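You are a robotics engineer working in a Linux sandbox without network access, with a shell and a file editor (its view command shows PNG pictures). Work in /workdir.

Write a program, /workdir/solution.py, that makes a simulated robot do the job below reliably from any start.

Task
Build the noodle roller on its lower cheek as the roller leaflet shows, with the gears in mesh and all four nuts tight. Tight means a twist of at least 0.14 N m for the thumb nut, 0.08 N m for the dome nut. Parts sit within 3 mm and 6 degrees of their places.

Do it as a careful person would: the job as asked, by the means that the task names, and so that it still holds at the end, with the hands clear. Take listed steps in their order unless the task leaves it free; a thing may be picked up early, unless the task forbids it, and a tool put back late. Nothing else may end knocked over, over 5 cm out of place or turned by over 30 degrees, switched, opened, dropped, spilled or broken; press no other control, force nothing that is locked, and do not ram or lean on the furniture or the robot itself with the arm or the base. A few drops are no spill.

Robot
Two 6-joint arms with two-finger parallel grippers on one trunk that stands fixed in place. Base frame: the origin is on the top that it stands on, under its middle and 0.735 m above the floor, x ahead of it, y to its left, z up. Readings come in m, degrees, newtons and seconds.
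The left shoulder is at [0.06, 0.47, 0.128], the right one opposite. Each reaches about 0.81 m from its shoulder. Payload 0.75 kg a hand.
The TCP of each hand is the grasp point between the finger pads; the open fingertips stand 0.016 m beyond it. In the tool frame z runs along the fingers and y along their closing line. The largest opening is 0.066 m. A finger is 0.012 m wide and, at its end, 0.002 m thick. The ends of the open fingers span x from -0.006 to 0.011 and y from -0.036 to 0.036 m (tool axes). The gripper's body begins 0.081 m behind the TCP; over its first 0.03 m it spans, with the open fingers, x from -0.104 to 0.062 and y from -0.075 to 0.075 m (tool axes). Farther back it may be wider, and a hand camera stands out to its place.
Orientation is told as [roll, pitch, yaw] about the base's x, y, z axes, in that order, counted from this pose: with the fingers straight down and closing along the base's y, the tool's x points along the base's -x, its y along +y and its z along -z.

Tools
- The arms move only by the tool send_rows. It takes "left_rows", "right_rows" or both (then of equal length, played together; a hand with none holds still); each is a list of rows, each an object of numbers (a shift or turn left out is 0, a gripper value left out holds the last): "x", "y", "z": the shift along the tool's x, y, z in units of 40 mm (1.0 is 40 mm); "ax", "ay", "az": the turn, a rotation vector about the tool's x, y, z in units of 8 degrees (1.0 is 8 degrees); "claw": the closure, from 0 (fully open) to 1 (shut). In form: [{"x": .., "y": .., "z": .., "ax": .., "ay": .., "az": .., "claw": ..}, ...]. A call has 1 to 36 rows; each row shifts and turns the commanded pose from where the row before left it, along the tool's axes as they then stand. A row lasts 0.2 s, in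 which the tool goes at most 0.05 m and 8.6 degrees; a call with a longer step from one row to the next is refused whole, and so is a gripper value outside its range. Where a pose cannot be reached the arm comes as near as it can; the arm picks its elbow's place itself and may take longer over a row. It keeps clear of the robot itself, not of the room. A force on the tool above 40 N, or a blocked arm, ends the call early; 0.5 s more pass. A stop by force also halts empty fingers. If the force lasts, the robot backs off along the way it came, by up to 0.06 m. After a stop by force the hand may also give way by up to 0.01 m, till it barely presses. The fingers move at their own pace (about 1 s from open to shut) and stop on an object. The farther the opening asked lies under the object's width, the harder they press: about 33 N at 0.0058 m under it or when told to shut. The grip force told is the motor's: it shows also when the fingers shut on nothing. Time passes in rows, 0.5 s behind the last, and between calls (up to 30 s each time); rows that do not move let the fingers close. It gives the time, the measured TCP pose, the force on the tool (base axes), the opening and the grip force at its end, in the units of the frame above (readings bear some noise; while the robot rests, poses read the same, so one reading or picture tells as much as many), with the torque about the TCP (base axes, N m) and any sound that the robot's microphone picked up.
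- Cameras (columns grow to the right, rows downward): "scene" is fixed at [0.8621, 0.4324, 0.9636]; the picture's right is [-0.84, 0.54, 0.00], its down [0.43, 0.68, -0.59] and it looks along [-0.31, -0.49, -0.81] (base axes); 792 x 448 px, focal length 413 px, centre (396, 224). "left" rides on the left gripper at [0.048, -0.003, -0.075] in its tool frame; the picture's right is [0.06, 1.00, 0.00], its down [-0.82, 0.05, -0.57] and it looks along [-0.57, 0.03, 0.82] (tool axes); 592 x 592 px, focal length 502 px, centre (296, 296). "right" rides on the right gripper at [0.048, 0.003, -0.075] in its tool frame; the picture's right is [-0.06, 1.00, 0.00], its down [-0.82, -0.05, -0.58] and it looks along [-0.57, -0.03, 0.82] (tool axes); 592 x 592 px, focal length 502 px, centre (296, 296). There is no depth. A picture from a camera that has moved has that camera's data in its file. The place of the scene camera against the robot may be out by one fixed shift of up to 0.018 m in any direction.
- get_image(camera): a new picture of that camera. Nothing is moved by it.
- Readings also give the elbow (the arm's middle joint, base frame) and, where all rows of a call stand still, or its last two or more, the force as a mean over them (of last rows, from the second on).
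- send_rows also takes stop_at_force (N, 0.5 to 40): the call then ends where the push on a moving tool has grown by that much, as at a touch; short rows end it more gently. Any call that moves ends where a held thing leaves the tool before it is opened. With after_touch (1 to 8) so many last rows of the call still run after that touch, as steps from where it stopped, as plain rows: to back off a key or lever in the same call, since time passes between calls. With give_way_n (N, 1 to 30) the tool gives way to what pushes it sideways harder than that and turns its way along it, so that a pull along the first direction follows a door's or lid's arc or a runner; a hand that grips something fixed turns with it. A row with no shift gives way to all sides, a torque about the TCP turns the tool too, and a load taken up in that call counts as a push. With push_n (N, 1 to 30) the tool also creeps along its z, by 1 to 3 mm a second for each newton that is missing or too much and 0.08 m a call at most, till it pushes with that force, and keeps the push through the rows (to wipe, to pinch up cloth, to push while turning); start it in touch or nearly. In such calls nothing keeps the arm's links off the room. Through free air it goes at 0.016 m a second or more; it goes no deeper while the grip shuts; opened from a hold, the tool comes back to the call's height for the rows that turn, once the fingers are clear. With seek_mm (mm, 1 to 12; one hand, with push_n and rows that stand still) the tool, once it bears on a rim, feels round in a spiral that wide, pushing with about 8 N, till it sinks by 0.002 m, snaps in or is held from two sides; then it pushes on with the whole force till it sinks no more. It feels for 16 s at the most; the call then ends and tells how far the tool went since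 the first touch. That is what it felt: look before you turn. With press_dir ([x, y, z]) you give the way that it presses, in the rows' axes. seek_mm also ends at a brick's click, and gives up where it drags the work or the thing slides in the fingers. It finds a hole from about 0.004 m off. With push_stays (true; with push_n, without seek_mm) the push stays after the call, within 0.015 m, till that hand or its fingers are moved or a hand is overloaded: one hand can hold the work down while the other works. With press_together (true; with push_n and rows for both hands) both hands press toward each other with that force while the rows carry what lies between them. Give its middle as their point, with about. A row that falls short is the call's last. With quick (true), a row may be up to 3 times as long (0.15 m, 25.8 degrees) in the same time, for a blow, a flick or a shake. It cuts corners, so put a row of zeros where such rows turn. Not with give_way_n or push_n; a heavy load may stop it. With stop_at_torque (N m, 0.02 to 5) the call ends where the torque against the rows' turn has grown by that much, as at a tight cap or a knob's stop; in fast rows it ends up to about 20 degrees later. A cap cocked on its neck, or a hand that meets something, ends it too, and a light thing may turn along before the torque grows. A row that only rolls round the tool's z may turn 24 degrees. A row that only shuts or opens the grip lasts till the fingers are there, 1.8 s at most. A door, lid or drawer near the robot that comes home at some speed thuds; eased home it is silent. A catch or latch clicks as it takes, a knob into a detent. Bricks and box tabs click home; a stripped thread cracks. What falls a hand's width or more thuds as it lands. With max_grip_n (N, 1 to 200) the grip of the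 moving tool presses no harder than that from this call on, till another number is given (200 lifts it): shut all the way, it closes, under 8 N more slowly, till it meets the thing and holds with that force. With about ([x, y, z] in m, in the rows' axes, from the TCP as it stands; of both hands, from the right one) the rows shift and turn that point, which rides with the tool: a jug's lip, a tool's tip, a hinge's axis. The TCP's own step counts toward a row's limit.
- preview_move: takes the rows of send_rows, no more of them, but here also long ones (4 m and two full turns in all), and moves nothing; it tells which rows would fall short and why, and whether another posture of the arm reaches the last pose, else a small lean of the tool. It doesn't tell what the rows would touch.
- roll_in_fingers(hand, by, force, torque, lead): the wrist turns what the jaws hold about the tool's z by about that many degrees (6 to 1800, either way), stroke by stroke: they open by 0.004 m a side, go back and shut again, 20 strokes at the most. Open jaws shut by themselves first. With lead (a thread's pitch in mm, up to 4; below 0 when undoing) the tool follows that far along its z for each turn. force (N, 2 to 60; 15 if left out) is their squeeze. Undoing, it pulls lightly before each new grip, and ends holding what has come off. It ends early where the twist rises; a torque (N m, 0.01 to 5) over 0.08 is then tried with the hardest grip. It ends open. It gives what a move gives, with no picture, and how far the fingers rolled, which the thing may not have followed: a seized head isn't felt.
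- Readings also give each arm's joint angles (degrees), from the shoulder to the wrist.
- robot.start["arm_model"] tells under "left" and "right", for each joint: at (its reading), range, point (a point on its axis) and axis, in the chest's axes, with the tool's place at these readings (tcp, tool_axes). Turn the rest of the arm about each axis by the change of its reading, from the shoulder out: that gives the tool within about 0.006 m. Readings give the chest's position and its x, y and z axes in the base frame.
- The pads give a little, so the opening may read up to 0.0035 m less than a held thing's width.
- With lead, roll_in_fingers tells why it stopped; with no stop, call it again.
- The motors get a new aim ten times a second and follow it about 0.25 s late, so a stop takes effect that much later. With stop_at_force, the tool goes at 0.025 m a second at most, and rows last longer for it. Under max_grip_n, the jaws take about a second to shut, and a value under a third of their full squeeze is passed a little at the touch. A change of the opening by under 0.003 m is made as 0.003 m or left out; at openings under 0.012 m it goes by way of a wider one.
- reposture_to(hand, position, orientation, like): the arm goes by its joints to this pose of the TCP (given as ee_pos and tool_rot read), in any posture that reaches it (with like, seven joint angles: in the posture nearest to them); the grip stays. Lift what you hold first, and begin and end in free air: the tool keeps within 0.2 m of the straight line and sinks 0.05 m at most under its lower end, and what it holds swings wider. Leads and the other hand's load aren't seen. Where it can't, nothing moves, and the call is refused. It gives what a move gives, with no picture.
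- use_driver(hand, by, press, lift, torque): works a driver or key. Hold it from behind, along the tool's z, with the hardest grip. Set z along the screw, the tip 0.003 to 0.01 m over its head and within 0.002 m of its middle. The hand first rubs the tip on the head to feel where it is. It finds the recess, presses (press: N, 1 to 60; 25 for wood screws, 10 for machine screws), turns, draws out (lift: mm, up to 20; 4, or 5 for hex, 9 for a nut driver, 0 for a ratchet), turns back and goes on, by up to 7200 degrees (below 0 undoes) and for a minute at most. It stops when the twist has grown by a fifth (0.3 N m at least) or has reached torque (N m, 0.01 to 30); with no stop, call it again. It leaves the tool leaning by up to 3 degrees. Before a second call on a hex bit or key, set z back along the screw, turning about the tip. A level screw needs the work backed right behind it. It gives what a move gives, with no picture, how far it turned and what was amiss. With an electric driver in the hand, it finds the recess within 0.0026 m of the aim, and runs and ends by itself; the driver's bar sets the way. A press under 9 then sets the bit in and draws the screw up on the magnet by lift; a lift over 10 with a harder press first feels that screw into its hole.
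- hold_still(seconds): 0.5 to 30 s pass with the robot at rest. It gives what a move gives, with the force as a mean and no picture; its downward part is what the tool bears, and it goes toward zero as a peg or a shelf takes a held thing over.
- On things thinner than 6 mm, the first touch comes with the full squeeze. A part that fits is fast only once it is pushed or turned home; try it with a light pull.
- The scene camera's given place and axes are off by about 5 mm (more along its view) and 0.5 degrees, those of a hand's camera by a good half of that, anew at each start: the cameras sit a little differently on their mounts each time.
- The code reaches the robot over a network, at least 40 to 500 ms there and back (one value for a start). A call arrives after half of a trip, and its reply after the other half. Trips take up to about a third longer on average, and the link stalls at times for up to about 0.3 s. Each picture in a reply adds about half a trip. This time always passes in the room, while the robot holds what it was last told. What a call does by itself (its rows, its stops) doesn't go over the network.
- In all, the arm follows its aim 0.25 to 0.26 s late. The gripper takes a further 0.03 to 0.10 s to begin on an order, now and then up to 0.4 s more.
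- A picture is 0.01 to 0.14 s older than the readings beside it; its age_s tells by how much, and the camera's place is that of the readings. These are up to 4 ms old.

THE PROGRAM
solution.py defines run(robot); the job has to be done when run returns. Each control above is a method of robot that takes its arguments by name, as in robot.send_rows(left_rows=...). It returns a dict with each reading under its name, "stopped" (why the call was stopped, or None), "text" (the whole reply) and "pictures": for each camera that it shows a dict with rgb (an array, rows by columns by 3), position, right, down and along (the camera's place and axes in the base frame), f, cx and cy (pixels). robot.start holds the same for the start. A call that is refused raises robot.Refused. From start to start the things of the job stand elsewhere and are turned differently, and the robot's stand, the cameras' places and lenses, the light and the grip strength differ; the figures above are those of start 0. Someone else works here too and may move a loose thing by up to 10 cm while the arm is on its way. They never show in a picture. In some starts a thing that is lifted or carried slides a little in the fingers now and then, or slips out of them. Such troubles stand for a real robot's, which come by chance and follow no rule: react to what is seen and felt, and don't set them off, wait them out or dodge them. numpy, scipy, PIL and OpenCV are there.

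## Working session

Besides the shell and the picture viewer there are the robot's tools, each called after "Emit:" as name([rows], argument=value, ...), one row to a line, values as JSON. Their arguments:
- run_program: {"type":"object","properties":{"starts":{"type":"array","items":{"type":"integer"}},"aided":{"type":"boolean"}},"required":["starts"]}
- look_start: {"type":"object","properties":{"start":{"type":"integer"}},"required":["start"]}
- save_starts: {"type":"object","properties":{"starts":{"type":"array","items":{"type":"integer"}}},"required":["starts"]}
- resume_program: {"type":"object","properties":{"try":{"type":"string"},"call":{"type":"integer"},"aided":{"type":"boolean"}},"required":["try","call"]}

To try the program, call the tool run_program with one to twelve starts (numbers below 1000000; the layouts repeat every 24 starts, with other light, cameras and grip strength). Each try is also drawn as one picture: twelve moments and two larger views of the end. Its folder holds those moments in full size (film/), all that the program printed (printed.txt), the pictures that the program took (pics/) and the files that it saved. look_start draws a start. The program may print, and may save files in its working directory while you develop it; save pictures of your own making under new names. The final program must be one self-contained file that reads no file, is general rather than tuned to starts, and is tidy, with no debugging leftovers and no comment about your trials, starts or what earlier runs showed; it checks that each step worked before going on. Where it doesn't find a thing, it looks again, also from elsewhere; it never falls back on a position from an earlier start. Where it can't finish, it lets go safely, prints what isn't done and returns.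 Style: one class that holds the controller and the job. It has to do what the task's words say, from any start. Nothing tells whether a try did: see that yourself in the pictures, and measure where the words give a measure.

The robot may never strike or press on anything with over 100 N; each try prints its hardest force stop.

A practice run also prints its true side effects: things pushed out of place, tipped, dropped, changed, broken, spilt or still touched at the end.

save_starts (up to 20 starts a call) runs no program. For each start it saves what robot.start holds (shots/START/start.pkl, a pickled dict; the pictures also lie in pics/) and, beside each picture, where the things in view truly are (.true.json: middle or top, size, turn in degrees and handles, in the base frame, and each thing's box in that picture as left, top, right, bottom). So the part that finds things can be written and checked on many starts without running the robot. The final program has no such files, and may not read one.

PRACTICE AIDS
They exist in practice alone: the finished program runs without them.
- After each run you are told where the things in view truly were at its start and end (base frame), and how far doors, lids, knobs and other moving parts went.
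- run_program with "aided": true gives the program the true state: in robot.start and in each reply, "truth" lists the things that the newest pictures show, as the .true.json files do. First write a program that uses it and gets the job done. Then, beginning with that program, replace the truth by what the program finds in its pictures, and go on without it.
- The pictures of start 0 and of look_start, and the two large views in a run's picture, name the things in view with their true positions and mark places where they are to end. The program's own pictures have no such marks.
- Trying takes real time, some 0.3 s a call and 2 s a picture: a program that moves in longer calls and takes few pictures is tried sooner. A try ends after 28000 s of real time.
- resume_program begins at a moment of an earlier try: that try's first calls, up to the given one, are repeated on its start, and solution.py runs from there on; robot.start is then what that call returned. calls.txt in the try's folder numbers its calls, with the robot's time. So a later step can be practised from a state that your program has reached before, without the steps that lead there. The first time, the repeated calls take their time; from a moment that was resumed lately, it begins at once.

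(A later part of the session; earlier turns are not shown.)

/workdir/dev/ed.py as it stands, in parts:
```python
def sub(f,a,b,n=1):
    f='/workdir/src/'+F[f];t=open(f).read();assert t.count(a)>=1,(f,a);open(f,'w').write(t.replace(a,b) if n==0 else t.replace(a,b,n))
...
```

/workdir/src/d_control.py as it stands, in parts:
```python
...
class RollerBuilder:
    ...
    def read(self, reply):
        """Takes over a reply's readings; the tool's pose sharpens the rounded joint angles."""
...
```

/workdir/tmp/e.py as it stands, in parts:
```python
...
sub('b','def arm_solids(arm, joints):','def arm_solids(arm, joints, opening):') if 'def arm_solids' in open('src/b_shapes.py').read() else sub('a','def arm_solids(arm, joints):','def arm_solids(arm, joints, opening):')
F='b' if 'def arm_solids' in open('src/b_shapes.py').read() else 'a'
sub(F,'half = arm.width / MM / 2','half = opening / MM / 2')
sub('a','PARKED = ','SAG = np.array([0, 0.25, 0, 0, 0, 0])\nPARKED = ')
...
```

```bash
cd /workdir && cp src_ctx6/*.py src/ && grep -n "def arm_solids" src/*.py && python3 - <<'E'
t=open('tmp/e.py').read()
t=t.replace("F='b' if 'def arm_solids' in open('src/b_shapes.py').read() else 'a'\n","")
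t=t.replace("sub(F,'half","sub('b' if 'def arm_solids' in open('src/b_shapes.py').read() else 'a','half")
open('tmp/e.py','w').write(t)
E
python3 tmp/e.py && echo OK && mkdir -p src_ctx7 && cp src/*.py src_ctx7/
```

```text
src/a_geometry.py:271:def arm_solids(arm, joints):
OK
```

```bash
cd /workdir && cat src/a_geometry.py src/b_shapes.py
```

```text
"""Builds the noodle roller with two tilted hands, by fitting part models to the hand cameras' pictures.

Poses are 4x4 matrices in metres, angles are degrees. The working frame is the roller board's: its origin
is on the table under the middle of the lower cheek's bush holes, and x points to the cheek's foot.
"""
from collections import Counter
from itertools import product
from types import SimpleNamespace as Record

import cv2
import numpy as np
from scipy.optimize import least_squares
from scipy.spatial import ConvexHull
from scipy.spatial.transform import Rotation

MM = 1e-3
HANDS = ("left", "right")
SIDE = {"left": -1, "right": 1}


# ---------------------------------------------------------------- frames

def shift(x=0.0, y=0.0, z=0.0):
    x, y, z = np.broadcast_arrays(x, y, z)
    pose = np.tile(np.eye(4), x.shape + (1, 1))
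    pose[..., 0, 3], pose[..., 1, 3], pose[..., 2, 3] = x, y, z
    return pose


def spin(axis, degrees):
    angle = np.radians(degrees)
    i, j = {"x": (1, 2), "y": (2, 0), "z": (0, 1)}[axis]
    pose = np.zeros(np.shape(angle) + (4, 4)) + np.eye(4)
    pose[..., i, i] = pose[..., j, j] = np.cos(angle)
    pose[..., j, i], pose[..., i, j] = np.sin(angle), -np.sin(angle)
    return pose


def frame(axes, origin):
    pose = np.eye(4)
    pose[:3, :3], pose[:3, 3] = axes, origin
    return pose


def inverse(pose):
    return np.linalg.inv(pose)


def placed(pose, points):
    return np.asarray(points) @ pose[:3, :3].T + pose[:3, 3]


def twist(change):
    """The pose that a rotation vector (radians) and a shift make."""
    return frame(cv2.Rodrigues(np.array(change[:3], float))[0], change[3:])


def about(point, motion):
    return shift(*point) @ motion @ shift(*-point)


def untwist(pose):
    return np.r_[Rotation.from_matrix(pose[:3, :3]).as_rotvec(), pose[:3, 3]]


def norm(vectors):
    return np.sqrt((np.asarray(vectors) ** 2).sum(-1))


def unit(vectors):
    return vectors / np.maximum(norm(vectors), 1e-12)[..., None]


def gap(a, b):
    """Distance and angle between two poses."""
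    change = untwist(inverse(a) @ b)
    return norm(change[3:]), np.degrees(norm(change[:3]))


def heading(vector):
    return np.degrees(np.arctan2(vector[..., 1], vector[..., 0]))


def yaw_of(pose):
    return heading(pose[..., :3, 0])


def tilt_of(pose):
    return np.degrees(np.arccos(np.clip(pose[..., 2, 2], -1, 1)))


def wrapped(angle, period=360.0):
    return (angle + period / 2) % period - period / 2


def leaning(azimuth, lean):
    """Fingers down, swung out toward the azimuth; with a positive lean the camera is on the upper side."""
    return spin("z", azimuth) @ spin("y", 180.0 - np.asarray(lean)) @ spin("z", 180.0)


def grid(*ranges):
    return [values.ravel() for values in np.meshgrid(*ranges, indexing="ij")]


# ---------------------------------------------------------------- the arm

UPPER_ARM, FOREARM, HAND_LENGTH, ELBOW_CROOK = 0.30587, 0.3, 0.19975, 11.226
JOINT_LOW = np.array([-110, -70, 27, -125, 16, -171])
JOINT_HIGH = np.array([110, 67, 160, 125, 122, 171])
DEAD_BAND, BAND_PER_LEVER = np.array([0.22, 0.1, 0.53, 0.15, 0.13, 0.3]), np.array([0, 72, 0, 0, 0, 0])
LEAD, LEAD_PER_LEVER = np.array([0, 0.33, 0.3, 0, 0, 0]), np.array([0, 167, 170, 170, 170, 0])
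FRICTION_DOUBT = np.array([[[1, tie], [tie, 1]] for tie in (0.5, 0.3, 0.3, 0.8, 0.8, 0.8)]) * np.array(
    [0.12, 0.3, 0.3, 0.1, 0.13, 0.1])[:, None, None] ** 2
AIM_NOISE = np.array([0.08, 0.12, 0.2, 0.25, 0.22, 0.25])
STIFFNESS = np.array([1.4, 4.2, 4.1, 0.7, 1.5, 0.28])
STICKY = np.arange(6) < 3
LEAST_MOTION = np.array([0.025, 0.025, 0.035, 0.1, 0.07, 0.2])
SAG = np.array([0, 0.25, 0, 0, 0, 0])
PARKED = np.array([-15.0, -25, 95, 0, 70, 0])
FULL_OPENING = 0.0662
FINGERTIP = np.array([3.4, 0, 16.5]) * MM


def links(arm, joints):
    """Poses of the elbow, the wrist and the tool in the base frame for six joint angles."""
    q = np.moveaxis(np.asarray(joints, float), -1, 0)
    side = SIDE[arm.hand]
    elbow = shift(*arm.shoulder) @ spin("z", side * q[0]) @ spin("y", q[1] + ELBOW_CROOK) @ shift(z=UPPER_ARM)
    wrist = elbow @ spin("y", q[2] - ELBOW_CROOK) @ shift(z=FOREARM) @ spin("z", side * q[3]) @ spin("y", q[4])
    return elbow, wrist, wrist @ spin("z", side * q[5]) @ shift(z=HAND_LENGTH)


def forward(arm, joints):
    return links(arm, joints)[2]


def jacobian(arm, joints, point=(0, 0, 0)):
    """Turn (radians) and shift of a point of the tool for a degree of each joint, in the base frame."""
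    elbow, wrist, tool = links(arm, joints)
    side = SIDE[arm.hand]
    axes = np.array([(0, 0, side), elbow[:3, 1], elbow[:3, 1], side * unit(wrist[:3, 3] - elbow[:3, 3]),
                     wrist[:3, 1], side * tool[:3, 2]])
    levers = placed(tool, point) - ([arm.shoulder] * 2 + [elbow[:3, 3]] + [wrist[:3, 3]] * 3)
    return np.radians(np.c_[axes, np.cross(axes, levers)].T)


def backward(arm, pose):
    """Joint angles for tool poses in the base frame; out of reach, the elbow comes out straight."""
    side = SIDE[arm.hand]
    wrist = pose[..., :3, 3] - HAND_LENGTH * pose[..., :3, 2] - arm.shoulder
    bend = np.arccos(np.clip((norm(wrist) ** 2 - UPPER_ARM ** 2 - FOREARM ** 2) / (2 * UPPER_ARM * FOREARM), -1, 1))
    lift = np.arctan2(norm(wrist[..., :2]), wrist[..., 2])
    lift = np.degrees(lift - np.arctan2(FOREARM * np.sin(bend), UPPER_ARM + FOREARM * np.cos(bend)))
    swing, bend = heading(wrist), np.degrees(bend)
    rest = np.swapaxes(spin("z", swing) @ spin("y", lift + bend), -1, -2) @ pose
    roll = np.degrees(np.arctan2(rest[..., 2, 1], -rest[..., 2, 0]))
    return np.stack([side * swing, lift - ELBOW_CROOK, bend + ELBOW_CROOK, side * heading(rest[..., :3, 2]),
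                     tilt_of(rest), side * roll], -1)


def joint_margin(joints):
    """How far the joints are from their limits, and the wrist from passing over the shoulder."""
    return np.minimum(np.minimum(joints - JOINT_LOW, JOINT_HIGH - joints).min(-1), 3 * (joints @ (0, 1, 0.5, 0, 0, 0) - 5))


def box_points(low, high, spacing=11):
    """Points over the faces of a box; all in mm."""
    ranges = [np.linspace(a, b, 2 + int((b - a) / spacing)) for a, b in zip(low, high)]
    points = np.stack(grid(*ranges), 1)
    return points[((points == low) | (points == high)).any(1)]


def finger_points():
    """Points over the finger on the +y side of shut jaws, in mm from its tip."""
    points = []
    for back in (0, 3, 6, 10, 15, 21, 28, 37, 48, 59, 69, 80):
        half = 5 + 0.22 * back + 0.0014 * back ** 2 if back < 75 else 20
        for x in np.linspace(-half, half, 3 + int(half / 7)):
            points += [(x, y, -back) for y in (0, min(1 + 0.44 * back, 23))]
    return np.array(points)


FINGER = FINGERTIP + finger_points() * MM
HAND_BODY = np.vstack([
    box_points((-16, -75, -101), (19, 75, -76), 9),
    box_points((19, -35, -106), (35, 35, -95)),
    box_points((-26, -30, -215), (26, 30, -101), 15),
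    box_points((-68, -17, -135), (-26, 17, -108), 14),
    placed(shift(-85, 0, -105) @ spin("y", 25), box_points((-20, -27, -13), (20, 27, 13))),
    placed(shift(52.5, 0, -84) @ spin("y", -35), box_points((-8, -11, -8), (8, 11, 8))),
]) * MM
HAND_CORNERS = HAND_BODY[ConvexHull(HAND_BODY).vertices]
HAND_MARGIN = np.r_[np.tile(np.clip(0.05 * (FINGERTIP[2] - FINGER[:, 2]), 0, 3 * MM), 2), [4 * MM] * len(HAND_BODY)]
UPPER_ARM_BALLS = placed(shift(z=-UPPER_ARM) @ spin("y", -ELBOW_CROOK), MM * np.array(
    [(0, 0, z) for z in range(120, 240, 20)] + [(x, y, z) for x, z in ((0, 250), (0, 290), (50, 300)) for y in (-22, 22)]))
LIMB_RADII = np.repeat([33, 50, 40], [6, 6, 10]) * MM


def hand_points(opening):
    finger = FINGER + (0, opening / 2, 0)
    return np.vstack([finger, finger * (1, -1, 1), HAND_BODY])


# ---------------------------------------------------------------- solids

def block(low, high):
    """A box between two corners given in mm."""
    low, high = np.array(low) * MM, np.array(high) * MM
    return Record(pose=shift(*(low + high) / 2), half=(high - low) / 2, round=False)


def drum(radius, bottom, top, x=0, y=0):
    """An upright cylinder given in mm."""
    return Record(pose=shift(x * MM, y * MM, (bottom + top) * MM / 2),
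                  half=np.array([radius, radius, (top - bottom) / 2]) * MM, round=True)


def solids_at(pose, solids):
    return [Record(pose=pose @ solid.pose, half=solid.half, round=solid.round) for solid in solids]


def distances(points, solid):
    local = np.abs((points - solid.pose[:3, 3]) @ solid.pose[:3, :3])
    if solid.round:
        beyond = np.stack([np.hypot(local[..., 0], local[..., 1]), local[..., 2]], -1) - solid.half[1:]
    else:
        beyond = local - solid.half
    return norm(np.maximum(beyond, 0)) + np.minimum(beyond.max(-1), 0)


def clearance(points, margins, solids, enough=0.015):
    """The least room that balls round the points have to the table and the solids.

    The balls count as larger against thin solids, which might otherwise pass between them.
    """
    room = min(enough, (points[:, 2] - margins).min())
    if not solids:
        return room
    poses = np.array([solid.pose for solid in solids])
    extent = (np.abs(poses[:, :3, :3]) @ np.array([solid.half for solid in solids])[..., None])[..., 0]
    extent += enough + np.max(margins)
    near = ((poses[:, :3, 3] + extent > points.min(0)) & (poses[:, :3, 3] - extent < points.max(0))).all(1)
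    for index in np.flatnonzero(near):
        swelling = 2 * np.minimum(margins, 2 * MM) * (solids[index].half[:2].max() < 6.5 * MM)
        room = min(room, (distances(points, solids[index]) - margins - swelling).min())
    return room


def hidden(points, eye, solids, skin=0.3 * MM):
    """Which points the solids hide from the eye."""
    if not solids or not len(points):
        return np.zeros(len(points), bool)
    poses = np.array([solid.pose for solid in solids])
    half = np.array([solid.half for solid in solids])[:, None] - skin
    rounded = np.array([solid.round for solid in solids])[:, None]
    start = (points - poses[:, None, :3, 3]) @ poses[:, :3, :3]
    ray = (eye - points) @ poses[:, :3, :3] + 1e-12
    first, second = (-half - start) / ray, (half - start) / ray
    enter, leave = np.minimum(first, second).max(-1), np.maximum(first, second).min(-1)
    a = (ray[..., :2] ** 2).sum(-1)
    b = (ray[..., :2] * start[..., :2]).sum(-1)
    root = np.sqrt(np.maximum(b * b - a * ((start[..., :2] ** 2).sum(-1) - half[..., 0] ** 2), 0))
    enter = np.where(rounded, np.maximum(enter, (-b - root) / a), enter)
    leave = np.where(rounded, np.minimum(leave, (root - b) / a), leave)
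    return (np.minimum(leave, 1) > np.maximum(enter, 0)).any(0)


ROLLING_HAND = [drum(42, -220, -135), drum(110, -135, -88), drum(80, -88, -73), drum(46, -73, -40), drum(40, -40, -20),
                drum(34, -20, -3), drum(25, -3, 17)]


def arm_solids(arm, joints, opening):
    """Rough solids round an arm, in the base frame."""
    elbow, _, tool = links(arm, joints)
    half = opening / MM / 2
    hand = [block((-16, -75, -101), (35, 75, -76)), block((-106, -28, -135), (0, 28, -88)),
            block((35, -12, -100), (64, 12, -73)), block((-28, -32, -220), (28, 32, -101))]
    for wide, thick, low, high in ((7, 5, 9, 17), (10, 10, -3, 9), (16, 19, -25, -3), (27, 24, -76, -25)):
        hand += [block((3.4 - wide, y, low), (3.4 + wide, y + thick, high)) for y in (half, -half - thick)]
    return solids_at(tool, hand) + solids_at(elbow @ spin("y", joints[2] - ELBOW_CROOK), [drum(40, -30, 300)])


# ---------------------------------------------------------------- the kit (mm)

def circle(radius, x=0, y=0, count=40):
    angle = np.linspace(0, 2 * np.pi, count, endpoint=False)
    return np.c_[x + radius * np.cos(angle), y + radius * np.sin(angle)]


def rectangle(x0, x1, y0, y1):
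    return np.array([(x0, y0), (x1, y0), (x1, y1), (x0, y1)], float)


def square(side):
    return rectangle(-side / 2, side / 2, -side / 2, side / 2)


def edge(a, b, face, other_face, sharp, spacing):
    """Samples of an edge: place, direction, both faces' normals, whether it is a crease, length."""
    length = norm(b - a)
    count = max(1, round(length / spacing))
    return [np.r_[(a + (b - a) * (k + 0.5) / count) * MM, unit(b - a), face, other_face, sharp, length * MM / count]
            for k in range(count)]


def loft(levels, spacing=1.6, ends=(True, True)):
    """Edges of a body through anticlockwise outlines, each given with its height."""
    rings = [np.c_[outline, np.full(len(outline), height)] for outline, height in levels]
    walls = [unit(np.cross(np.roll(low + high, -1, 0) - low - high, high - low)) for low, high in zip(rings, rings[1:])]
    up = np.tile([0.0, 0, 1], (len(rings[0]), 1))
    faces = [-up] + walls + [up]
    samples = []
    for k, ring in enumerate(rings):
        wanted = ends[0] if k == 0 else ends[1] or k < len(walls)
        for i, corner in enumerate(ring):
            if wanted:
                below, above = faces[k][i], faces[k + 1][i]
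                samples += edge(corner, ring[(i + 1) % len(ring)], below, above, below @ above < 0.5, spacing)
            if k < len(walls):
                before, after = walls[k][i - 1], walls[k][i]
                samples += edge(corner, rings[k + 1][i], before, after, before @ after < 0.1, spacing)
    return samples


def prism(outline, bottom, top, **options):
    return loft([(outline, bottom), (outline, top)], **options)


def mouth(outline, height, facing, spacing=1.6):
    """Edges of a hole's rim in a face that looks up (1) or down (-1)."""
    ring, face = np.c_[outline, np.full(len(outline), height)][::-1], (0, 0, facing)
    return [sample for a, b in zip(ring, np.roll(ring, -1, 0)) for sample in edge(a, b, face, face, True, spacing)]


def turned(profile, x=0, y=0, count=40, **options):
    """Edges of a round body, from its radii and their heights."""
    return loft([(circle(radius, x, y, count), height) for radius, height in profile], **options)


def gear_outline():
    tooth = [(11.55, -10.1), (14.85, -6), (16.7, -2.1), (16.7, 2.1), (14.85, 6), (11.55, 10.1)]
    return np.array([(radius * np.cos(angle), radius * np.sin(angle)) for middle in range(0, 360, 30)
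                     for radius, offset in tooth for angle in [np.radians(middle + offset)]])


def shape(edges, solids, period=0, middle=None):
    """A model; it looks the same again when turned about its z by the period (0: by any angle)."""
    edges = np.array(edges)
    _, spread_out = np.unique(np.round(edges[:, :3] / (5 * MM)), axis=0, return_index=True)
    middle = (edges[:, :3].min(0) + edges[:, :3].max(0)) / 2 if middle is None else np.array(middle) * MM
    return Record(edges=edges, points=edges[spread_out, :3], solids=solids, period=period, middle=middle,
                  radius=norm(edges[:, :3] - middle).max())


def roller_shape(square_top, thread_top=None):
    edges = (turned([(4.9, 0), (6, 1.1), (6, 13)], count=24) + prism(circle(14), 13, 103.4, spacing=3)
             + prism(circle(6, count=24), 103.4, 123)
             + loft([(square(7.7), 123), (square(7.7), square_top - 0.5), (square(6.8), square_top)]))
    solids = [drum(6, 1, 13), drum(14, 13, 103.4), drum(6, 103.4, 123),
              block((-3.8, -3.8, 123), (3.8, 3.8, square_top - 0.5))]
    if thread_top:
        edges += turned([(2.85, square_top), (2.85, thread_top - 1.2), (1.7, thread_top)], count=16)
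        solids.append(drum(2.85, square_top, thread_top - 0.8))
    return shape(edges, solids, 90)


BOARD_TOP = 12 * MM
RODS = [(58, 0), (0, 64), (0, -64)]
LONG_AXLE, SHORT_AXLE = AXLES = [(0, 14.6), (0, -14.6)]
CHEEK_SIDE = [(86, 46), (76, 46), (70, 21), (24, 21), (24, 72), (14, 82), (-14, 82), (-24, 72)]
CHEEK_OUTLINE = np.array(CHEEK_SIDE + [(x, -y) for x, y in CHEEK_SIDE[::-1]], float)
CHEEK_SOLIDS = [block((-24, -72, 0), (24, 72, 10)), block((-14, -82, 0), (14, 82, 10)),
                block((24, -21, 0), (76, 21, 10)), block((76, -46, 0), (86, 46, 10))]
CHEEK_EDGES = prism(CHEEK_OUTLINE, 0, 10, spacing=2.5, ends=(False, True))
BUSH_HOLES = [sample for axle in AXLES for sample in mouth(circle(9.77, *axle, 24), 10, 1)]

SHAPES = {
    "lower cheek": shape(CHEEK_EDGES + BUSH_HOLES, CHEEK_SOLIDS, 360),
    "rod": shape(turned([(3.9, 0), (3.9, 120.8), (2.7, 122)], count=24, ends=(False, True)), [drum(4, 0, 121.3)]),
    "upper cheek": shape(
        CHEEK_EDGES + BUSH_HOLES + [sample for rod in RODS for sample in mouth(circle(5.15, *rod, 16), 10, 1)],
        CHEEK_SOLIDS, 360, (17, 0, 5)),
    "bush": shape(
        prism(circle(12.53), 9, 16) + turned([(8, 0), (8.9, 0.9), (8.9, 9)])
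        + mouth(circle(7.1, count=24), 16, 1) + mouth(circle(6.7, count=24), 0, -1),
        [drum(12.5, 9, 16), drum(8.9, 0.7, 9)]),
    "thumb nut": shape(
        prism(circle(13.5), 4, 15) + prism(circle(8, count=24), 0, 4)
        + mouth(circle(4.35, count=16), 15, 1) + mouth(circle(4.9, count=16), 0, -1),
        [drum(13.5, 4, 15), drum(8, 0, 4)]),
    "dome nut": shape(
        prism(circle(10.8), 0.4, 11.4) + turned([(10.4, 11.4), (8.4, 16), (4.3, 19.1)], ends=(False, True))
        + mouth(circle(3.8, count=16), 0, -1), [drum(10.8, 0.4, 11.4), drum(8.4, 11.4, 16), drum(4.3, 16, 19)]),
    "gear": shape(
        prism(gear_outline(), 0, 10) + mouth(square(8.35), 10, 1) + mouth(square(8.35), 0, -1),
        [drum(11.6, 0, 10)] + [solid for angle in range(0, 180, 30)
                               for solid in solids_at(spin("z", angle), [block((-15.3, -1.7, 0), (15.3, 1.7, 10))])], 90),
    "crank": shape(
        prism(circle(9.5), 0, 16) + prism(rectangle(0, 60, -5.55, 5.55), 11.6, 15.6)
        + turned([(4.6, 16), (8.1, 21), (8.1, 42), (4.6, 46.2)], 55)
        + mouth(square(8.4), 16, 1) + mouth(square(8.4), 0, -1),
        [drum(9.5, 0, 16), block((7, -5.5, 11.6), (60, 5.5, 15.6)), drum(8, 21, 42, 55), drum(4.6, 16, 46, 55)],
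        360, (18, 0, 13)),
    "sleeve": shape(
        prism(circle(7.95, count=32), 0, 99, spacing=3) + mouth(circle(4.55, count=16), 99, 1)
        + mouth(circle(4.55, count=16), 0, -1), [drum(8, 0, 99)]),
    "short roller": roller_shape(134),
    "long roller": roller_shape(149, 159),
}
LEAFLET = shape(mouth(rectangle(-305, 0, -211, 211), 0, 1, spacing=8), [block((-305, -211, -4), (0, 211, 0))])
LEAFLET_SLOPE = 60.6
BOARD_LINE = np.array(mouth(rectangle(-65.5, 236.2, -365.7, 366.2), 11.75, 1, spacing=5))
BOARD = block((-80, -380, 0), (250, 380, 12))
FIXTURES = [BOARD, block((40, -312, 12), (80, -188, 32)), drum(4, 12, 29, 169, 275),
            block((160, 323, 12), (180, 335, 24)), block((10, 182, 12), (50, 198, 26)),
            block((10, 332, 12), (50, 348, 26)), block((101, 235, 12), (115, 295, 26)),
            *[drum(5.5, 12, 24, x, side * y) for x, y in ((91.5, 30), (-30, 50), (0, 88)) for side in (-1, 1)]]
KIT_PLACES = [("lower cheek", (0, 0, 12)), ("upper cheek", (30, 265, 26)), ("long roller", (60, -210, 14.3)),
              ("short roller", (60, -290, 14.3)), ("sleeve", (-35, -190, 12)), ("sleeve", (-35, -250, 12)),
              ("sleeve", (-35, -310, 12)), *[("rod", (*rod, 22)) for rod in RODS]]


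# ---------------------------------------------------------------- grips and seats (mm)

AZIMUTHS, LEANS = grid(np.arange(0, 360, 10), np.arange(-180, 180, 3))


def grip_site(width, low, high, x=0, y=0, beyond=5, every=10, first=0, cost=0.0):
    """Tool poses in a part's frame that take an upright band of it, for each azimuth and lean.

    Their blindness tells how far the part's foot is out of the hand camera's sight.
    """
    sine, cosine = np.sin(np.radians(LEANS)), np.cos(np.radians(LEANS))
    height = (low + high) / 2 - np.clip(2 * cosine, -1, 1) * ((high - low) / 2 - 1.2 - 5 * np.abs(sine))
    tools = (shift(x * MM, y * MM) @ spin("z", AZIMUTHS) @ shift(beyond * sine * MM, 0, height * MM)
             @ leaning(0, LEANS) @ shift(*-FINGERTIP))
    foot = inverse(tools @ shift(0.048, 0, -0.075) @ spin("y", -35))[:, :3, 3]
    return Record(width=width * MM, tools=tools, centre=np.array([x, y, (low + high) / 2]) * MM,
                  blindness=0.2 * np.maximum(np.degrees(np.arccos(unit(foot)[:, 2])) - 22, 0),
                  cost=np.where((AZIMUTHS - first) % every, np.inf, cost))


GRIP_SITES = {
    "bush": [grip_site(25, 9, 16), grip_site(25, 11, 16, beyond=1, cost=4)],
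    "thumb nut": [grip_site(27, 3, 15), grip_site(27, 8, 15, beyond=3, cost=4)],
    "dome nut": [grip_site(21.5, 1, 11.4), grip_site(21.5, 5, 11.4, beyond=3, cost=4)],
    "gear": [grip_site(33.4, 1, 10, every=30), grip_site(33.4, 4, 10, beyond=3, every=30, cost=4)],
    "sleeve": [grip_site(16, 79, 99, beyond=11), grip_site(16, 76, 99, beyond=3.5, cost=3)],
    "short roller": [grip_site(12, 106, 123, beyond=7)],
    "long roller": [grip_site(12, 106, 123, beyond=7)],
    "crank": [grip_site(19, 2, 16, beyond=7), grip_site(16.2, 23, 42, x=55, beyond=9, cost=3),
              grip_site(19, 0, 11, beyond=3, cost=3), grip_site(16.2, 21, 42, x=55, beyond=3.5, cost=4)],
    "upper cheek": ([grip_site(42, -4, 10, x=x, every=180, cost=(x - 17) / 4) for x in (32, 37, 44, 52)]
                    + [grip_site(48, -4, 10, y=side * y, every=180, first=90, cost=y / 4)
                       for side in (-1, 1) for y in (29, 34, 41, 50)]
                    + [grip_site(42, 0, 10, x=34, every=180, cost=10)]
                    + [grip_site(48, 0, 10, y=y, every=180, first=90, cost=14) for y in (-32, 32)]),
}


THREADS = {"thumb nut": Record(pitch=1.25 * MM, top=15 * MM, width=27 * MM, twist=0.14),
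           "dome nut": Record(pitch=1.0 * MM, top=11.4 * MM, width=21.6 * MM, twist=0.08)}
BITES = np.array([13, 10, 8.5, 7, 5.5]) * MM
KNOB = GRIP_SITES["crank"][1]
KEYED = ("gear", "crank")
TURNING = KEYED + ("short roller", "long roller")


def seat(kind, place, height, depth, mate, yaw=0):
    """Where a part ends in the assembly, how far above that it first meets its mate, and the mate's kind."""
    return Record(kind=kind, pose=shift(*np.array([*place, height]) * MM) @ spin("z", yaw), depth=depth * MM, mate=mate)


SEATS = [
    *[seat("bush", axle, 13, 9, "lower cheek") for axle in AXLES],
    seat("short roller", SHORT_AXLE, 16, 13, "bush", yaw=15), seat("long roller", LONG_AXLE, 16, 13, "bush"),
    *[seat("sleeve", rod, 22, 122, "rod") for rod in RODS],
    seat("upper cheek", (0, 0), 121, 54, "lower cheek"),
    seat("bush", SHORT_AXLE, 122, 28, "short roller"), seat("bush", LONG_AXLE, 122, 53, "long roller"),
    *[seat("thumb nut", rod, 131, 13, "rod") for rod in RODS],
    seat("gear", SHORT_AXLE, 139, 11, "short roller", yaw=15), seat("gear", LONG_AXLE, 139, 36, "long roller"),
    seat("crank", LONG_AXLE, 149, 26, "long roller", yaw=180),
    seat("dome nut", LONG_AXLE, 165, 10, "long roller"),
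]
```

```bash
cd /workdir && cat src/d_control.py src/e_finding.py
```

```text
# ---------------------------------------------------------------- the job

SURVEY = [(30, 50, 15, 0), (-10, -20, 35, 10), (-50, 190, 15, 0), (-70, 370, 15, 0), (70, 390, 15, 0), (220, 370, 10, 10),
          (220, 200, 10, 15), (210, 30, 10, 20), (40, 30, 0, 35), (220, 120, -25, 35), (210, 330, 25, 30),
          (40, 400, 30, 25), (-70, 340, -20, 25), (-30, 150, -30, 30)]
POSTS = [(0, 0.3), (-30, 0.3), (0, 0.36), (-30, 0.38)]
LIFT, HOVER, JAW_PLAY, BERTH = 25 * MM, 18 * MM, 7 * MM, 14 * MM
REGRIP_COST = 8.0
MISHAPS = 5
WARNINGS = ("out of reach", "leant on something")
ASSEMBLY_MIDDLE = np.array([15, 0, 95]) * MM


class Trouble(Exception):
    """A step did not work."""


class RollerBuilder:
    def __init__(self, robot):
        self.robot = robot
        self.arms, self.parts, self.views, self.fixtures = {}, [], [], list(FIXTURES)
        self.assembly, self.stances, self.in_work, self.failures = np.eye(4), {}, None, []
        for hand in HANDS:
            model = robot.start["arm_model"][hand]
            self.arms[hand] = Record(
                hand=hand, shoulder=np.round(robot.start["chest position"], 3) + model["point"][1], base=np.eye(4),
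                offsets=np.zeros(6), friction=np.zeros((6, 2)), doubt=FRICTION_DOUBT, held=None)
        self.read(robot.start)
        for hand, arm in self.arms.items():
            arm.aim = forward(arm, arm.told)
            arm.mount = inverse(arm.aim) @ picture_pose(robot.start["pictures"][hand])

    # ------------------------------------------------------------ moving

    def read(self, reply):
        """Takes over a reply's readings; the tool's pose sharpens the rounded joint angles."""
        self.reply = reply
        for hand, arm in self.arms.items():
            told = np.delete(reply[f"{hand}_joint angles"], 2)
            tool = forward(arm, told)
            turn = Rotation.from_euler("xyz", reply[f"{hand}_tool_rot"], degrees=True).as_matrix() * (-1, 1, -1)
            miss = np.r_[Rotation.from_matrix(turn @ tool[:3, :3].T).as_rotvec(), reply[f"{hand}_ee_pos"] - tool[:3, 3]]
            weights = 1 / np.repeat([6e-4, 0.12 * MM], 3)
            slopes = jacobian(arm, told) * weights[:, None]
            arm.told = told + np.linalg.solve(slopes.T @ slopes + np.eye(6) / 0.03 ** 2, slopes.T @ (miss * weights))
            arm.width = reply[f"{hand}_width"]

    @staticmethod
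    def joints(arm):
        return arm.told + arm.offsets

    def other(self, arm):
        return self.arms[HANDS[arm.hand == "left"]]

    def tool(self, arm):
        return arm.base @ forward(arm, self.joints(arm))

    @staticmethod
    def solve(arm, poses):
        return backward(arm, inverse(arm.base) @ poses)

    @staticmethod
    def margin(arm, joints):
        return np.minimum(joint_margin(joints), joint_margin(joints - arm.offsets))

    @staticmethod
    def rows_to(arm, aim):
        """Rows that command a pose in the base frame, or else an opening of the jaws."""
        if np.isscalar(aim):
            return [{"claw": float(np.clip(1 - aim / 0.066, 0, 1))}]
        rows, start, change = [], arm.aim, untwist(inverse(arm.aim) @ aim)
        fastest = 8.4 if norm(np.delete(change, 2)) > 1e-7 else 23.9
        for share in np.linspace(0, 1, 2 + int(max(np.divide(gap(start, aim), (0.045, fastest)))))[1:]:
            step = untwist(inverse(arm.aim) @ start @ twist(change * share))
            values = np.r_[np.degrees(step[:3]) / 8, step[3:] / 0.04].round(5)
            rows.append(dict(zip(("ax", "ay", "az", "x", "y", "z"), values.tolist())))
            arm.aim = arm.aim @ twist(step)
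        return rows

    def send(self, arm, aims, **options):
        """Commands a series of poses and openings."""
        rows = [row for aim in aims for row in self.rows_to(arm, aim)]
        for first in range(0, len(rows), 36):
            self.read(self.robot.send_rows(**{f"{arm.hand}_rows": rows[first:first + 36]}, **options))
            amiss = self.reply["stopped"] or next((words for words in WARNINGS if words in self.reply["text"]), None)
            if amiss:
                arm.aim, arm.in_step = forward(arm, arm.told), False
                raise Trouble(f"the {arm.hand} arm reported: {amiss}")

    def synchronise(self, arm):
        """Makes the commanded pose known again by commanding it outright; for free air only."""
        turn = Rotation.from_matrix(arm.aim[:3, :3] * (-1, 1, -1)).as_euler("xyz", degrees=True)
        self.read(self.robot.reposture_to(hand=arm.hand, position=arm.aim[:3, 3].tolist(), orientation=turn.tolist(),
                                          like=np.insert(arm.told, 2, 0).tolist()))
        arm.in_step = True

    @staticmethod
    def aim_for(arm, joints, slack=0, push=0):
        """The pose to command: as far past the joint angles as weight and friction hold each joint back.

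        slack tells how each joint is moving, from -1 to 1; push is the downward force that the tool is to exert.
        """
        lever = jacobian(arm, joints, (0, 0, -0.1))[5]
        lead = LEAD + LEAD_PER_LEVER * lever + (DEAD_BAND - BAND_PER_LEVER * lever) * slack
        lead += (arm.friction[:, 0] * (1 - slack) + arm.friction[:, 1] * (1 + slack)) / 2
        lead -= np.degrees(push * jacobian(arm, joints, FINGERTIP * (0, 0, 1))[5]) / STIFFNESS
        return forward(arm, joints - arm.offsets + lead)

    def follow(self, arm, path, push=None, point=FINGERTIP):
        """Runs through joint angles. Without a push the tool is in free air, and the friction is learnt.

        In free air a nearly straight arm comes to rest at a sure height only while it stretches, so it ends
        by righting the tool a little about a point.
        """
        slopes = jacobian(arm, path[-1], point)
        stretch = np.linalg.solve(slopes, np.r_[0.7 * slopes[:3, 1], 0, 0, 0])
        if push is None and stretch[2] < -1:
            path = [*path[:-1], *(path[-1] - back * (stretch + SAG / 4) for back in (2, 2, 1, 0))]
        start = before = self.joints(arm)
        slack, aims = np.zeros(6), []
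        for joints in path:
            slack, before = np.clip(slack + (joints - before) / LEAST_MOTION, -1, 1), joints
            aims.append(self.aim_for(arm, joints, slack, push or 0))
        self.send(arm, aims)
        miss = before - self.joints(arm)
        miss -= stretch * (stretch @ miss) / (stretch @ stretch + 1)
        if push is None and np.abs(miss).max() < 1.8:
            self.learn(arm, slack, miss, np.maximum(np.abs(self.joints(arm) - start), np.ptp(path, axis=0) - 0.5))

    @staticmethod
    def learn(arm, slack, miss, motion):
        """Kalman step for how far each joint has to be overdriven backward and forward."""
        forgotten = min(1.0, 0.03 + motion[:5].max() / 50)
        doubt, ways = arm.doubt + forgotten * (FRICTION_DOUBT - arm.doubt), np.c_[1 - slack, 1 + slack] / 2
        driven, stuck = ~STICKY | (np.abs(slack) > 0.8), STICKY & (motion < 0.03)
        shared = (doubt * ways[:, None]).sum(2)
        gain = shared * (driven / ((shared * ways).sum(1) + AIM_NOISE ** 2))[:, None]
        arm.friction = np.clip(arm.friction + gain * (miss + 0.15 * slack * stuck)[:, None], -1, 1)
        arm.doubt = doubt - (gain * ~stuck[:, None])[:, :, None] * shared[:, None]

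    def line(self, arm, poses, point):
        """Joint angles for tool poses; a sticky joint is left alone where the others can place the point."""
        path, weights = [self.joints(arm)], 1 / np.r_[[np.radians(0.35)] * 3, 0.1 * MM, 0.1 * MM, 0.4 * MM]
        for exact in self.solve(arm, np.array(poses)):
            slopes, kept, best = jacobian(arm, exact, point) * weights[:, None], np.zeros(6, bool), exact
            for joint in (2, 0, 1):
                kept[joint] = True
                change = (path[-1] - exact) * kept
                change[~kept] = np.linalg.lstsq(slopes[:, ~kept], -slopes @ change, rcond=None)[0]
                kept[joint] = norm(slopes @ change) < 1.5
                best = exact + change if kept[joint] else best
            path.append(best)
        return path[1:]

    def glide(self, arm, goal, step=8 * MM, point=FINGERTIP, push=None):
        """Goes to a pose, a point of the tool moving straight in steps of at most this length."""
        start = self.tool(arm) @ shift(*point)
        change = untwist(inverse(start) @ goal @ shift(*point))
        count = int(max(norm(change[3:]), 0.15 * norm(change[:3])) / step) + 1
        poses = [start @ twist(change * (k + 1) / count) @ shift(*-point) for k in range(count)]
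        self.follow(arm, self.line(arm, poses, point), push, point)

    def settle(self, arm, goal, point=FINGERTIP):
        """Corrects the tool's pose until the sticky joints are right and a point of the tool is in its place."""
        for attempt in range(9):
            wanted = self.line(arm, [goal], point)[0] - self.joints(arm)
            miss = placed(goal, point) - placed(self.tool(arm), point)
            if norm(miss) < (0.9 + attempt / 10) * MM and (attempt > 3 or np.abs(wanted[STICKY]).max() < 0.06):
                return
            self.glide(arm, goal, point=point)

    def jaws(self, arm, opening, **options):
        self.send(arm, [opening], **options)

    # ------------------------------------------------------------ keeping clear

    def solids(self, *skipped):
        """Everything that stands on the table."""
        return self.fixtures + [solid for part in self.parts if not part.holder and all(part is not s for s in skipped)
                                for solid in solids_at(part.pose, part.shape.solids)]

    def body(self, arm, joints=None, opening=None):
        return solids_at(arm.base, arm_solids(arm, self.joints(arm) if joints is None else joints, opening or arm.width))

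    def obstacles(self, arm, *skipped):
        return self.solids(*skipped) + self.body(self.other(arm))

    @staticmethod
    def room(arm, joints, solids, opening, load=np.zeros((0, 3)), caution=1.0):
        """How much room the arm has, with the points of a load in its tool frame."""
        elbow, wrist, tool = (arm.base @ link for link in links(arm, joints))
        limbs = np.vstack([placed(elbow, UPPER_ARM_BALLS), np.linspace(elbow[:3, 3], wrist[:3, 3], 10)])
        return min(clearance(limbs, LIMB_RADII, solids),
                   clearance(placed(tool, np.vstack([hand_points(opening), load])),
                             np.r_[caution * HAND_MARGIN, np.zeros(len(load))], solids))

    @staticmethod
    def between(arm, start, goal, distance=0.036, angle=7.5):
        """A straight way in joint space, in steps of at most this size, without its start."""
        poses = forward(arm, np.linspace(start, goal, 9))
        count = max(max(d / distance, a / angle) for d, a in map(gap, poses, poses[1:])) * 8
        return np.linspace(start, goal, int(count) + 2)[1:]

    def passage(self, arm, ends):
        """A test of straight ways in joint space; only what is near at one of the ends may be passed closely there."""
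        load = placed(arm.held.grip, arm.held.shape.points) if arm.held else np.zeros((0, 3))
        places, everything = forward(arm, ends)[:, :3, 3], self.obstacles(arm)

        def room(joints, solids):
            return self.room(arm, joints, solids, arm.width, load)

        def clear(joints):
            widening = 0.12 * np.maximum(norm(forward(arm, joints)[:3, 3] - places) - 0.015, 0) - MM
            return room(joints, everything) > BERTH or all(
                room(joints, solids) > min(BERTH, *widening + spare) for spare, solids in groups.items())

        def free(a, b):
            steps = self.between(arm, a, b, 0.008, 4)
            return all(clear(joints) for first in (4, 0, 2, 6, 1, 3, 5, 7) for joints in steps[first::8])

        groups = {}
        for solid in everything:
            groups.setdefault(tuple(room(end, [solid]) for end in ends), []).append(solid)
        return free

    def exits(self, arm, joints):
        """Ways straight up from a pose, as far as the arm reaches and nothing comes nearer."""
        solids, ways = self.obstacles(arm), [[joints]]
        spare = min(BERTH, self.room(arm, joints, solids, arm.width) - MM)
        for higher in self.solve(arm, shift(z=np.arange(1, 8) * 0.025) @ arm.base @ forward(arm, joints)):
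            if self.margin(arm, higher) < 1 or self.room(arm, higher, solids, arm.width) < spare:
                break
            ways.append(ways[-1] + [higher])
        return ways

    def route(self, arm, goal):
        """Corners of a free way to the goal: ways branch out from both ends, straight up at first, until two meet."""
        if self.margin(arm, goal) < -8 or self.room(arm, goal, self.body(self.other(arm)), arm.width) < 0:
            raise Trouble(f"the {arm.hand} arm cannot go there")
        ends = np.array([self.joints(arm), goal])
        free, trees, chance = self.passage(arm, ends), [self.exits(arm, end) for end in ends], np.random.default_rng(0)

        def pairs():
            yield from sorted(product(*trees), key=lambda pair: len(pair[0]) ** 2 + len(pair[1]) ** 2)
            for side in np.arange(1200) % 2:
                way = trees[side][chance.integers(len(trees[side]))]
                corner = way[-1] + chance.normal((0, -5, 3, 0, 0, 0), (4, 4, 7, 9, 9, 15)) * chance.uniform(0.3, 2.5)
                if self.margin(arm, corner) > 1 and free(way[-1], corner):
                    trees[side].append(way + [corner])
                    highest = sorted(trees[1 - side], key=lambda other: -forward(arm, other[-1])[2, 3])
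                    for other in highest[0], highest[chance.integers(len(highest))]:
                        yield (other, trees[1][-1]) if side else (trees[0][-1], other)

        for out, back in pairs():
            if free(out[-1], back[-1]):
                way, rest = out[:1], out[1:] + back[::-1]
                while rest:
                    rest = rest[next((k for k in range(len(rest) - 1, 0, -1) if free(way[-1], rest[k])), 0):]
                    way.append(rest.pop(0))
                return way
        raise Trouble(f"the {arm.hand} arm finds no free way")

    def travel(self, arm, goal):
        way = self.route(arm, goal)
        self.follow(arm, np.vstack([self.between(arm, a, b) for a, b in zip(way, way[1:])]))

    def park(self, arm):
        if np.abs(self.joints(arm) - PARKED)[:3].max() > 6:
            self.travel(arm, np.r_[PARKED[:5], self.joints(arm)[5]])

    def make_way(self, arm, *tools):
        """Sends the other hand to watch the assembly from a post that is clear of these poses of this hand."""
        def clear(joints, post):
            return self.room(arm, joints, self.body(other, post), FULL_OPENING, caution=5) > 0.01

        other, work = self.other(arm), self.solve(arm, np.array(tools))
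        post = next((post for post in other.posts if all(clear(joints, post) for joints in work)), PARKED)
        if np.abs(self.joints(other) - post).max() > 4:
            if not clear(self.joints(arm), post):
                self.park(arm)
            self.travel(other, post)
        if other.width < FULL_OPENING - 2 * MM:
            self.jaws(other, FULL_OPENING)
        if not other.in_step:
            self.synchronise(other)

    # ------------------------------------------------------------ looking

    def snapshot(self, arm):
        view = make_view(self.robot.get_image(camera=arm.hand)["pictures"][arm.hand], self.tool(arm) @ arm.mount)
        view.arm, view.told, view.blockers = arm, arm.told, self.body(self.other(arm))
        mask_fingers(view, arm.mount, arm.width + (MM if arm.held else 0))
        return view

    def viewpoint(self, arm, target, swing, slant, distance, lowest=0.0):
        """Joint angles that aim the camera at a point, or None.

        It looks as nearly as it can at this slant from straight down, and swung aside from the arm's direction.
        """
        direction = spin("z", heading(target - placed(arm.base, arm.shoulder)) + swing) @ spin("y", 180 - slant)
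        poses = leaning(*grid(np.arange(0, 360, 10), np.arange(-60, 90, 5)))
        cameras = poses @ arm.mount @ spin("x", 6)
        poses[:, :3, 3] = target - cameras[:, :3, 2] * distance - cameras[:, :3, 3]
        joints = self.solve(arm, poses)
        cost = np.degrees(np.arccos(np.clip(cameras[:, :3, 2] @ direction[:3, 2], -1, 1)))
        cost += 0.04 * np.abs(joints - self.joints(arm)).sum(1)
        usable, solids = np.flatnonzero((self.margin(arm, joints) > 2) & (poses[:, 2, 3] > lowest)), self.obstacles(arm)
        return next((joints[index] for index in sorted(usable, key=cost.item)
                     if self.room(arm, joints[index], solids, FULL_OPENING) > 0.012), None)

    def look(self, arm, *aim, **options):
        """Takes a picture from a viewpoint; None where the arm does not get there."""
        joints = self.viewpoint(arm, *aim, **options)
        if joints is None:
            return None
        self.travel(arm, joints)
        self.jaws(arm, FULL_OPENING)
        return self.snapshot(arm)

    def sight(self, view, doubt):
        """Locates a hand camera's view on the board and keeps that for the arm's calibration."""
        cheeks = [part.pose for part in self.parts if "cheek" in part.kind and not part.holder]
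        view.located, view.information = locate_camera(view, cheeks, self.solids(), doubt)

    def calibrate(self, arm):
        """Fits the joints' offsets, the arm's place and the camera's turn to the located views."""
        views = [view for view in self.views if view.arm is arm]
        told, seen = np.array([view.told for view in views]), inverse(np.array([view.located for view in views]))
        floor = np.diag(np.repeat([np.radians(0.05), 0.2 * MM], 3) ** 2)
        weights = [np.linalg.cholesky(inverse(4 * inverse(view.information + np.eye(6)) + floor)).T for view in views]
        scales = np.r_[[3] * 6, np.radians([0.35, 0.35, 0]), 0.02, 0.02, 0.003, np.radians([0.3, 0.3])]

        def misfit(values):
            change = values * scales
            arm.offsets, arm.base = change[:6], self.base @ about(arm.shoulder, twist(change[6:12]))
            arm.mount = about(FINGERTIP, twist(np.r_[change[12:], 0, 0, 0, 0])) @ arm.first_mount
            off = seen @ arm.base @ forward(arm, told + arm.offsets) @ arm.mount
            off = np.c_[Rotation.from_matrix(off[:, :3, :3]).as_rotvec(), off[:, :3, 3]]
            return np.r_[(weights @ off[..., None]).ravel(), values]

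        values = least_squares(misfit, 0 * scales, loss="soft_l1").x
        misfit(least_squares(misfit, values, loss="cauchy", f_scale=2).x)
        for view in views:
            view.pose = arm.base @ forward(arm, view.told + arm.offsets) @ arm.mount

    def find_bench(self):
        """Moves the hands out of the scene camera's way and finds the board and the leaflet."""
        for arm in self.arms.values():
            way = [arm.told, arm.told - (0, 16, 0, 0, 0, 0), PARKED]
            self.follow(arm, np.vstack([self.between(arm, a, b) for a, b in zip(way, way[1:])]))
            self.synchronise(arm)
        picture = self.robot.get_image(camera="scene")["pictures"]["scene"]
        given = picture_pose(picture)
        self.scene = make_view(picture, given)
        board, match = find_board(self.scene)
        if match < 0.5:
            raise Trouble("the roller board is not to be seen")
        for kind, place in KIT_PLACES:
            self.add(kind, shift(*np.array(place) * MM))
        self.scene.pose = inverse(board) @ given
        self.sight(self.scene, 1)
        self.scene.pose = self.scene.located
        board = given @ inverse(self.scene.pose)
        self.base = inverse(shift(*board[:2, 3]) @ spin("z", yaw_of(board)))
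        self.leaflet, = solids_at(find_leaflet(self.scene)[0], LEAFLET.solids)
        self.fixtures.append(self.leaflet)
        for arm in self.arms.values():
            arm.base = self.base

    def add(self, kind, pose):
        """Notes a part; home is its pose in the assembly, once it belongs to that."""
        home = pose if kind in ("lower cheek", "rod") else None
        self.parts.append(Record(kind=kind, shape=SHAPES[kind], pose=pose, holder=None, home=home,
                                 least_share=0.4 if kind == "thumb nut" else 0.52))

    def survey(self, arm):
        """Photographs the arm's half of the table, and calibrates the arm on these pictures."""
        side, given_mount, views = -SIDE[arm.hand], arm.mount, []
        for number, (x, y, swing, slant) in enumerate(SURVEY):
            target = np.array([x, side * y, 15]) * MM
            view = self.look(arm, target, side * swing, slant, 0.1 + 0.25 / np.cos(np.radians(slant)), lowest=0.22)
            if view is None:
                continue
            views.append(view)
            arm.first_mount = locate_mount(views, given_mount)
            self.sight(view, 5 if number < 2 else 1.5)
            self.views.append(view)
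            self.calibrate(arm)
        self.park(arm)
        posts = [self.viewpoint(arm, ASSEMBLY_MIDDLE, side * swing, 62, distance) for swing, distance in POSTS]
        arm.posts = [post for post in posts if post is not None]

    # ------------------------------------------------------------ finding parts

    def missing(self):
        return Counter(seat.kind for seat in SEATS) - Counter(part.kind for part in self.parts)

    def forget(self, part):
        self.parts = [other for other in self.parts if other is not part]

    def detect(self, views):
        """Adds the missing kinds of parts that the views show."""
        for view in views:
            colour = mat_colour(view, self.solids())
            view.mat = view.arm.mat = view.arm.mat if colour is None else colour
        peaks = tint_peaks(views, self.solids())
        for material, kinds in MATERIALS.items():
            for strength, place in peaks[material][:9]:
                wanted, solids = [kind for kind in kinds if kind in self.missing()], self.solids()
                if wanted and clearance(place[None], 0, solids[1:]) > 5 * MM and distances(place, self.leaflet) > 0.025:
                    share, kind, pose = self.recognise(wanted, views, place, solids)
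                    LOG('detect', kind, round(share, 2), round(strength, 2), place * 1e3)
                    if share > 0.59:
                        self.add(kind, at_rest(SHAPES[kind], pose))

    @staticmethod
    def recognise(kinds, views, place, solids):
        """Which of these kinds fits best near a place; the usual attitudes are tried first."""
        best = 0.0, None, None
        for stage in (0, 1):
            for kind in kinds:
                if best[0] < 0.67:
                    reach = 0.35 * SHAPES[kind].radius + 7 * MM
                    pose, share = search(SHAPES[kind], ATTITUDES[kind][stage], views, place, reach, solids)
                    best = max(best, (share, kind, pose), key=lambda fit: fit[0])
        return best

    def confirm(self, part, views):
        """Fits a loose part anew where it was last, and forgets it if it is not there."""
        seen, share = self.refit(part, part.pose, views, [5, 5, 5, 3, 3, 3])
        LOG('confirm', part.kind, DIFF(shift(*part.pose[:3, 3]), seen, part.pose), '%.2f' % share)
        part.pose = at_rest(part.shape, seen)
        if share < 0.6:
            self.forget(part)

    def refind(self, part):
        """Looks for a loose part at and round the place where it was last."""
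        place = placed(part.pose, part.shape.middle) * (1, 1, 0) + (0, 0, 0.025)
        arm = min(self.arms.values(), key=lambda arm: norm(place - placed(arm.base, arm.shoulder)))
        self.park(self.other(arm))
        views = [self.look(arm, place, swing, slant, 0.24 + part.shape.radius, lowest=0.1)
                 for swing, slant in ((0, 5), (55, 38), (-55, 38))]
        views = [view for view in views if view]
        self.confirm(part, views)
        if views and part.kind in self.missing():
            self.detect(views)

    def search_bench(self, turn):
        """Looks over the whole bench again, from other places in each turn, and finds the loose parts anew."""
        views = []
        for arm in self.arms.values():
            self.park(self.other(arm))
            side = -SIDE[arm.hand]
            for x, y, swing, slant in SURVEY:
                target = np.array([x + 45 * np.cos(2 * turn), side * y + 45 * np.sin(2 * turn), 15]) * MM
                views.append(self.look(arm, target, (-1) ** turn * side * swing, slant + 6, 0.36, lowest=0.2))
        views = [view for view in views if view]
        for part in self.parts:
            if part.home is None:
                middle = placed(part.pose, part.shape.middle)
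                self.confirm(part, varied([view for view in views if in_sight(view, middle[None])[0]], middle, 5))
        self.detect(views)
```

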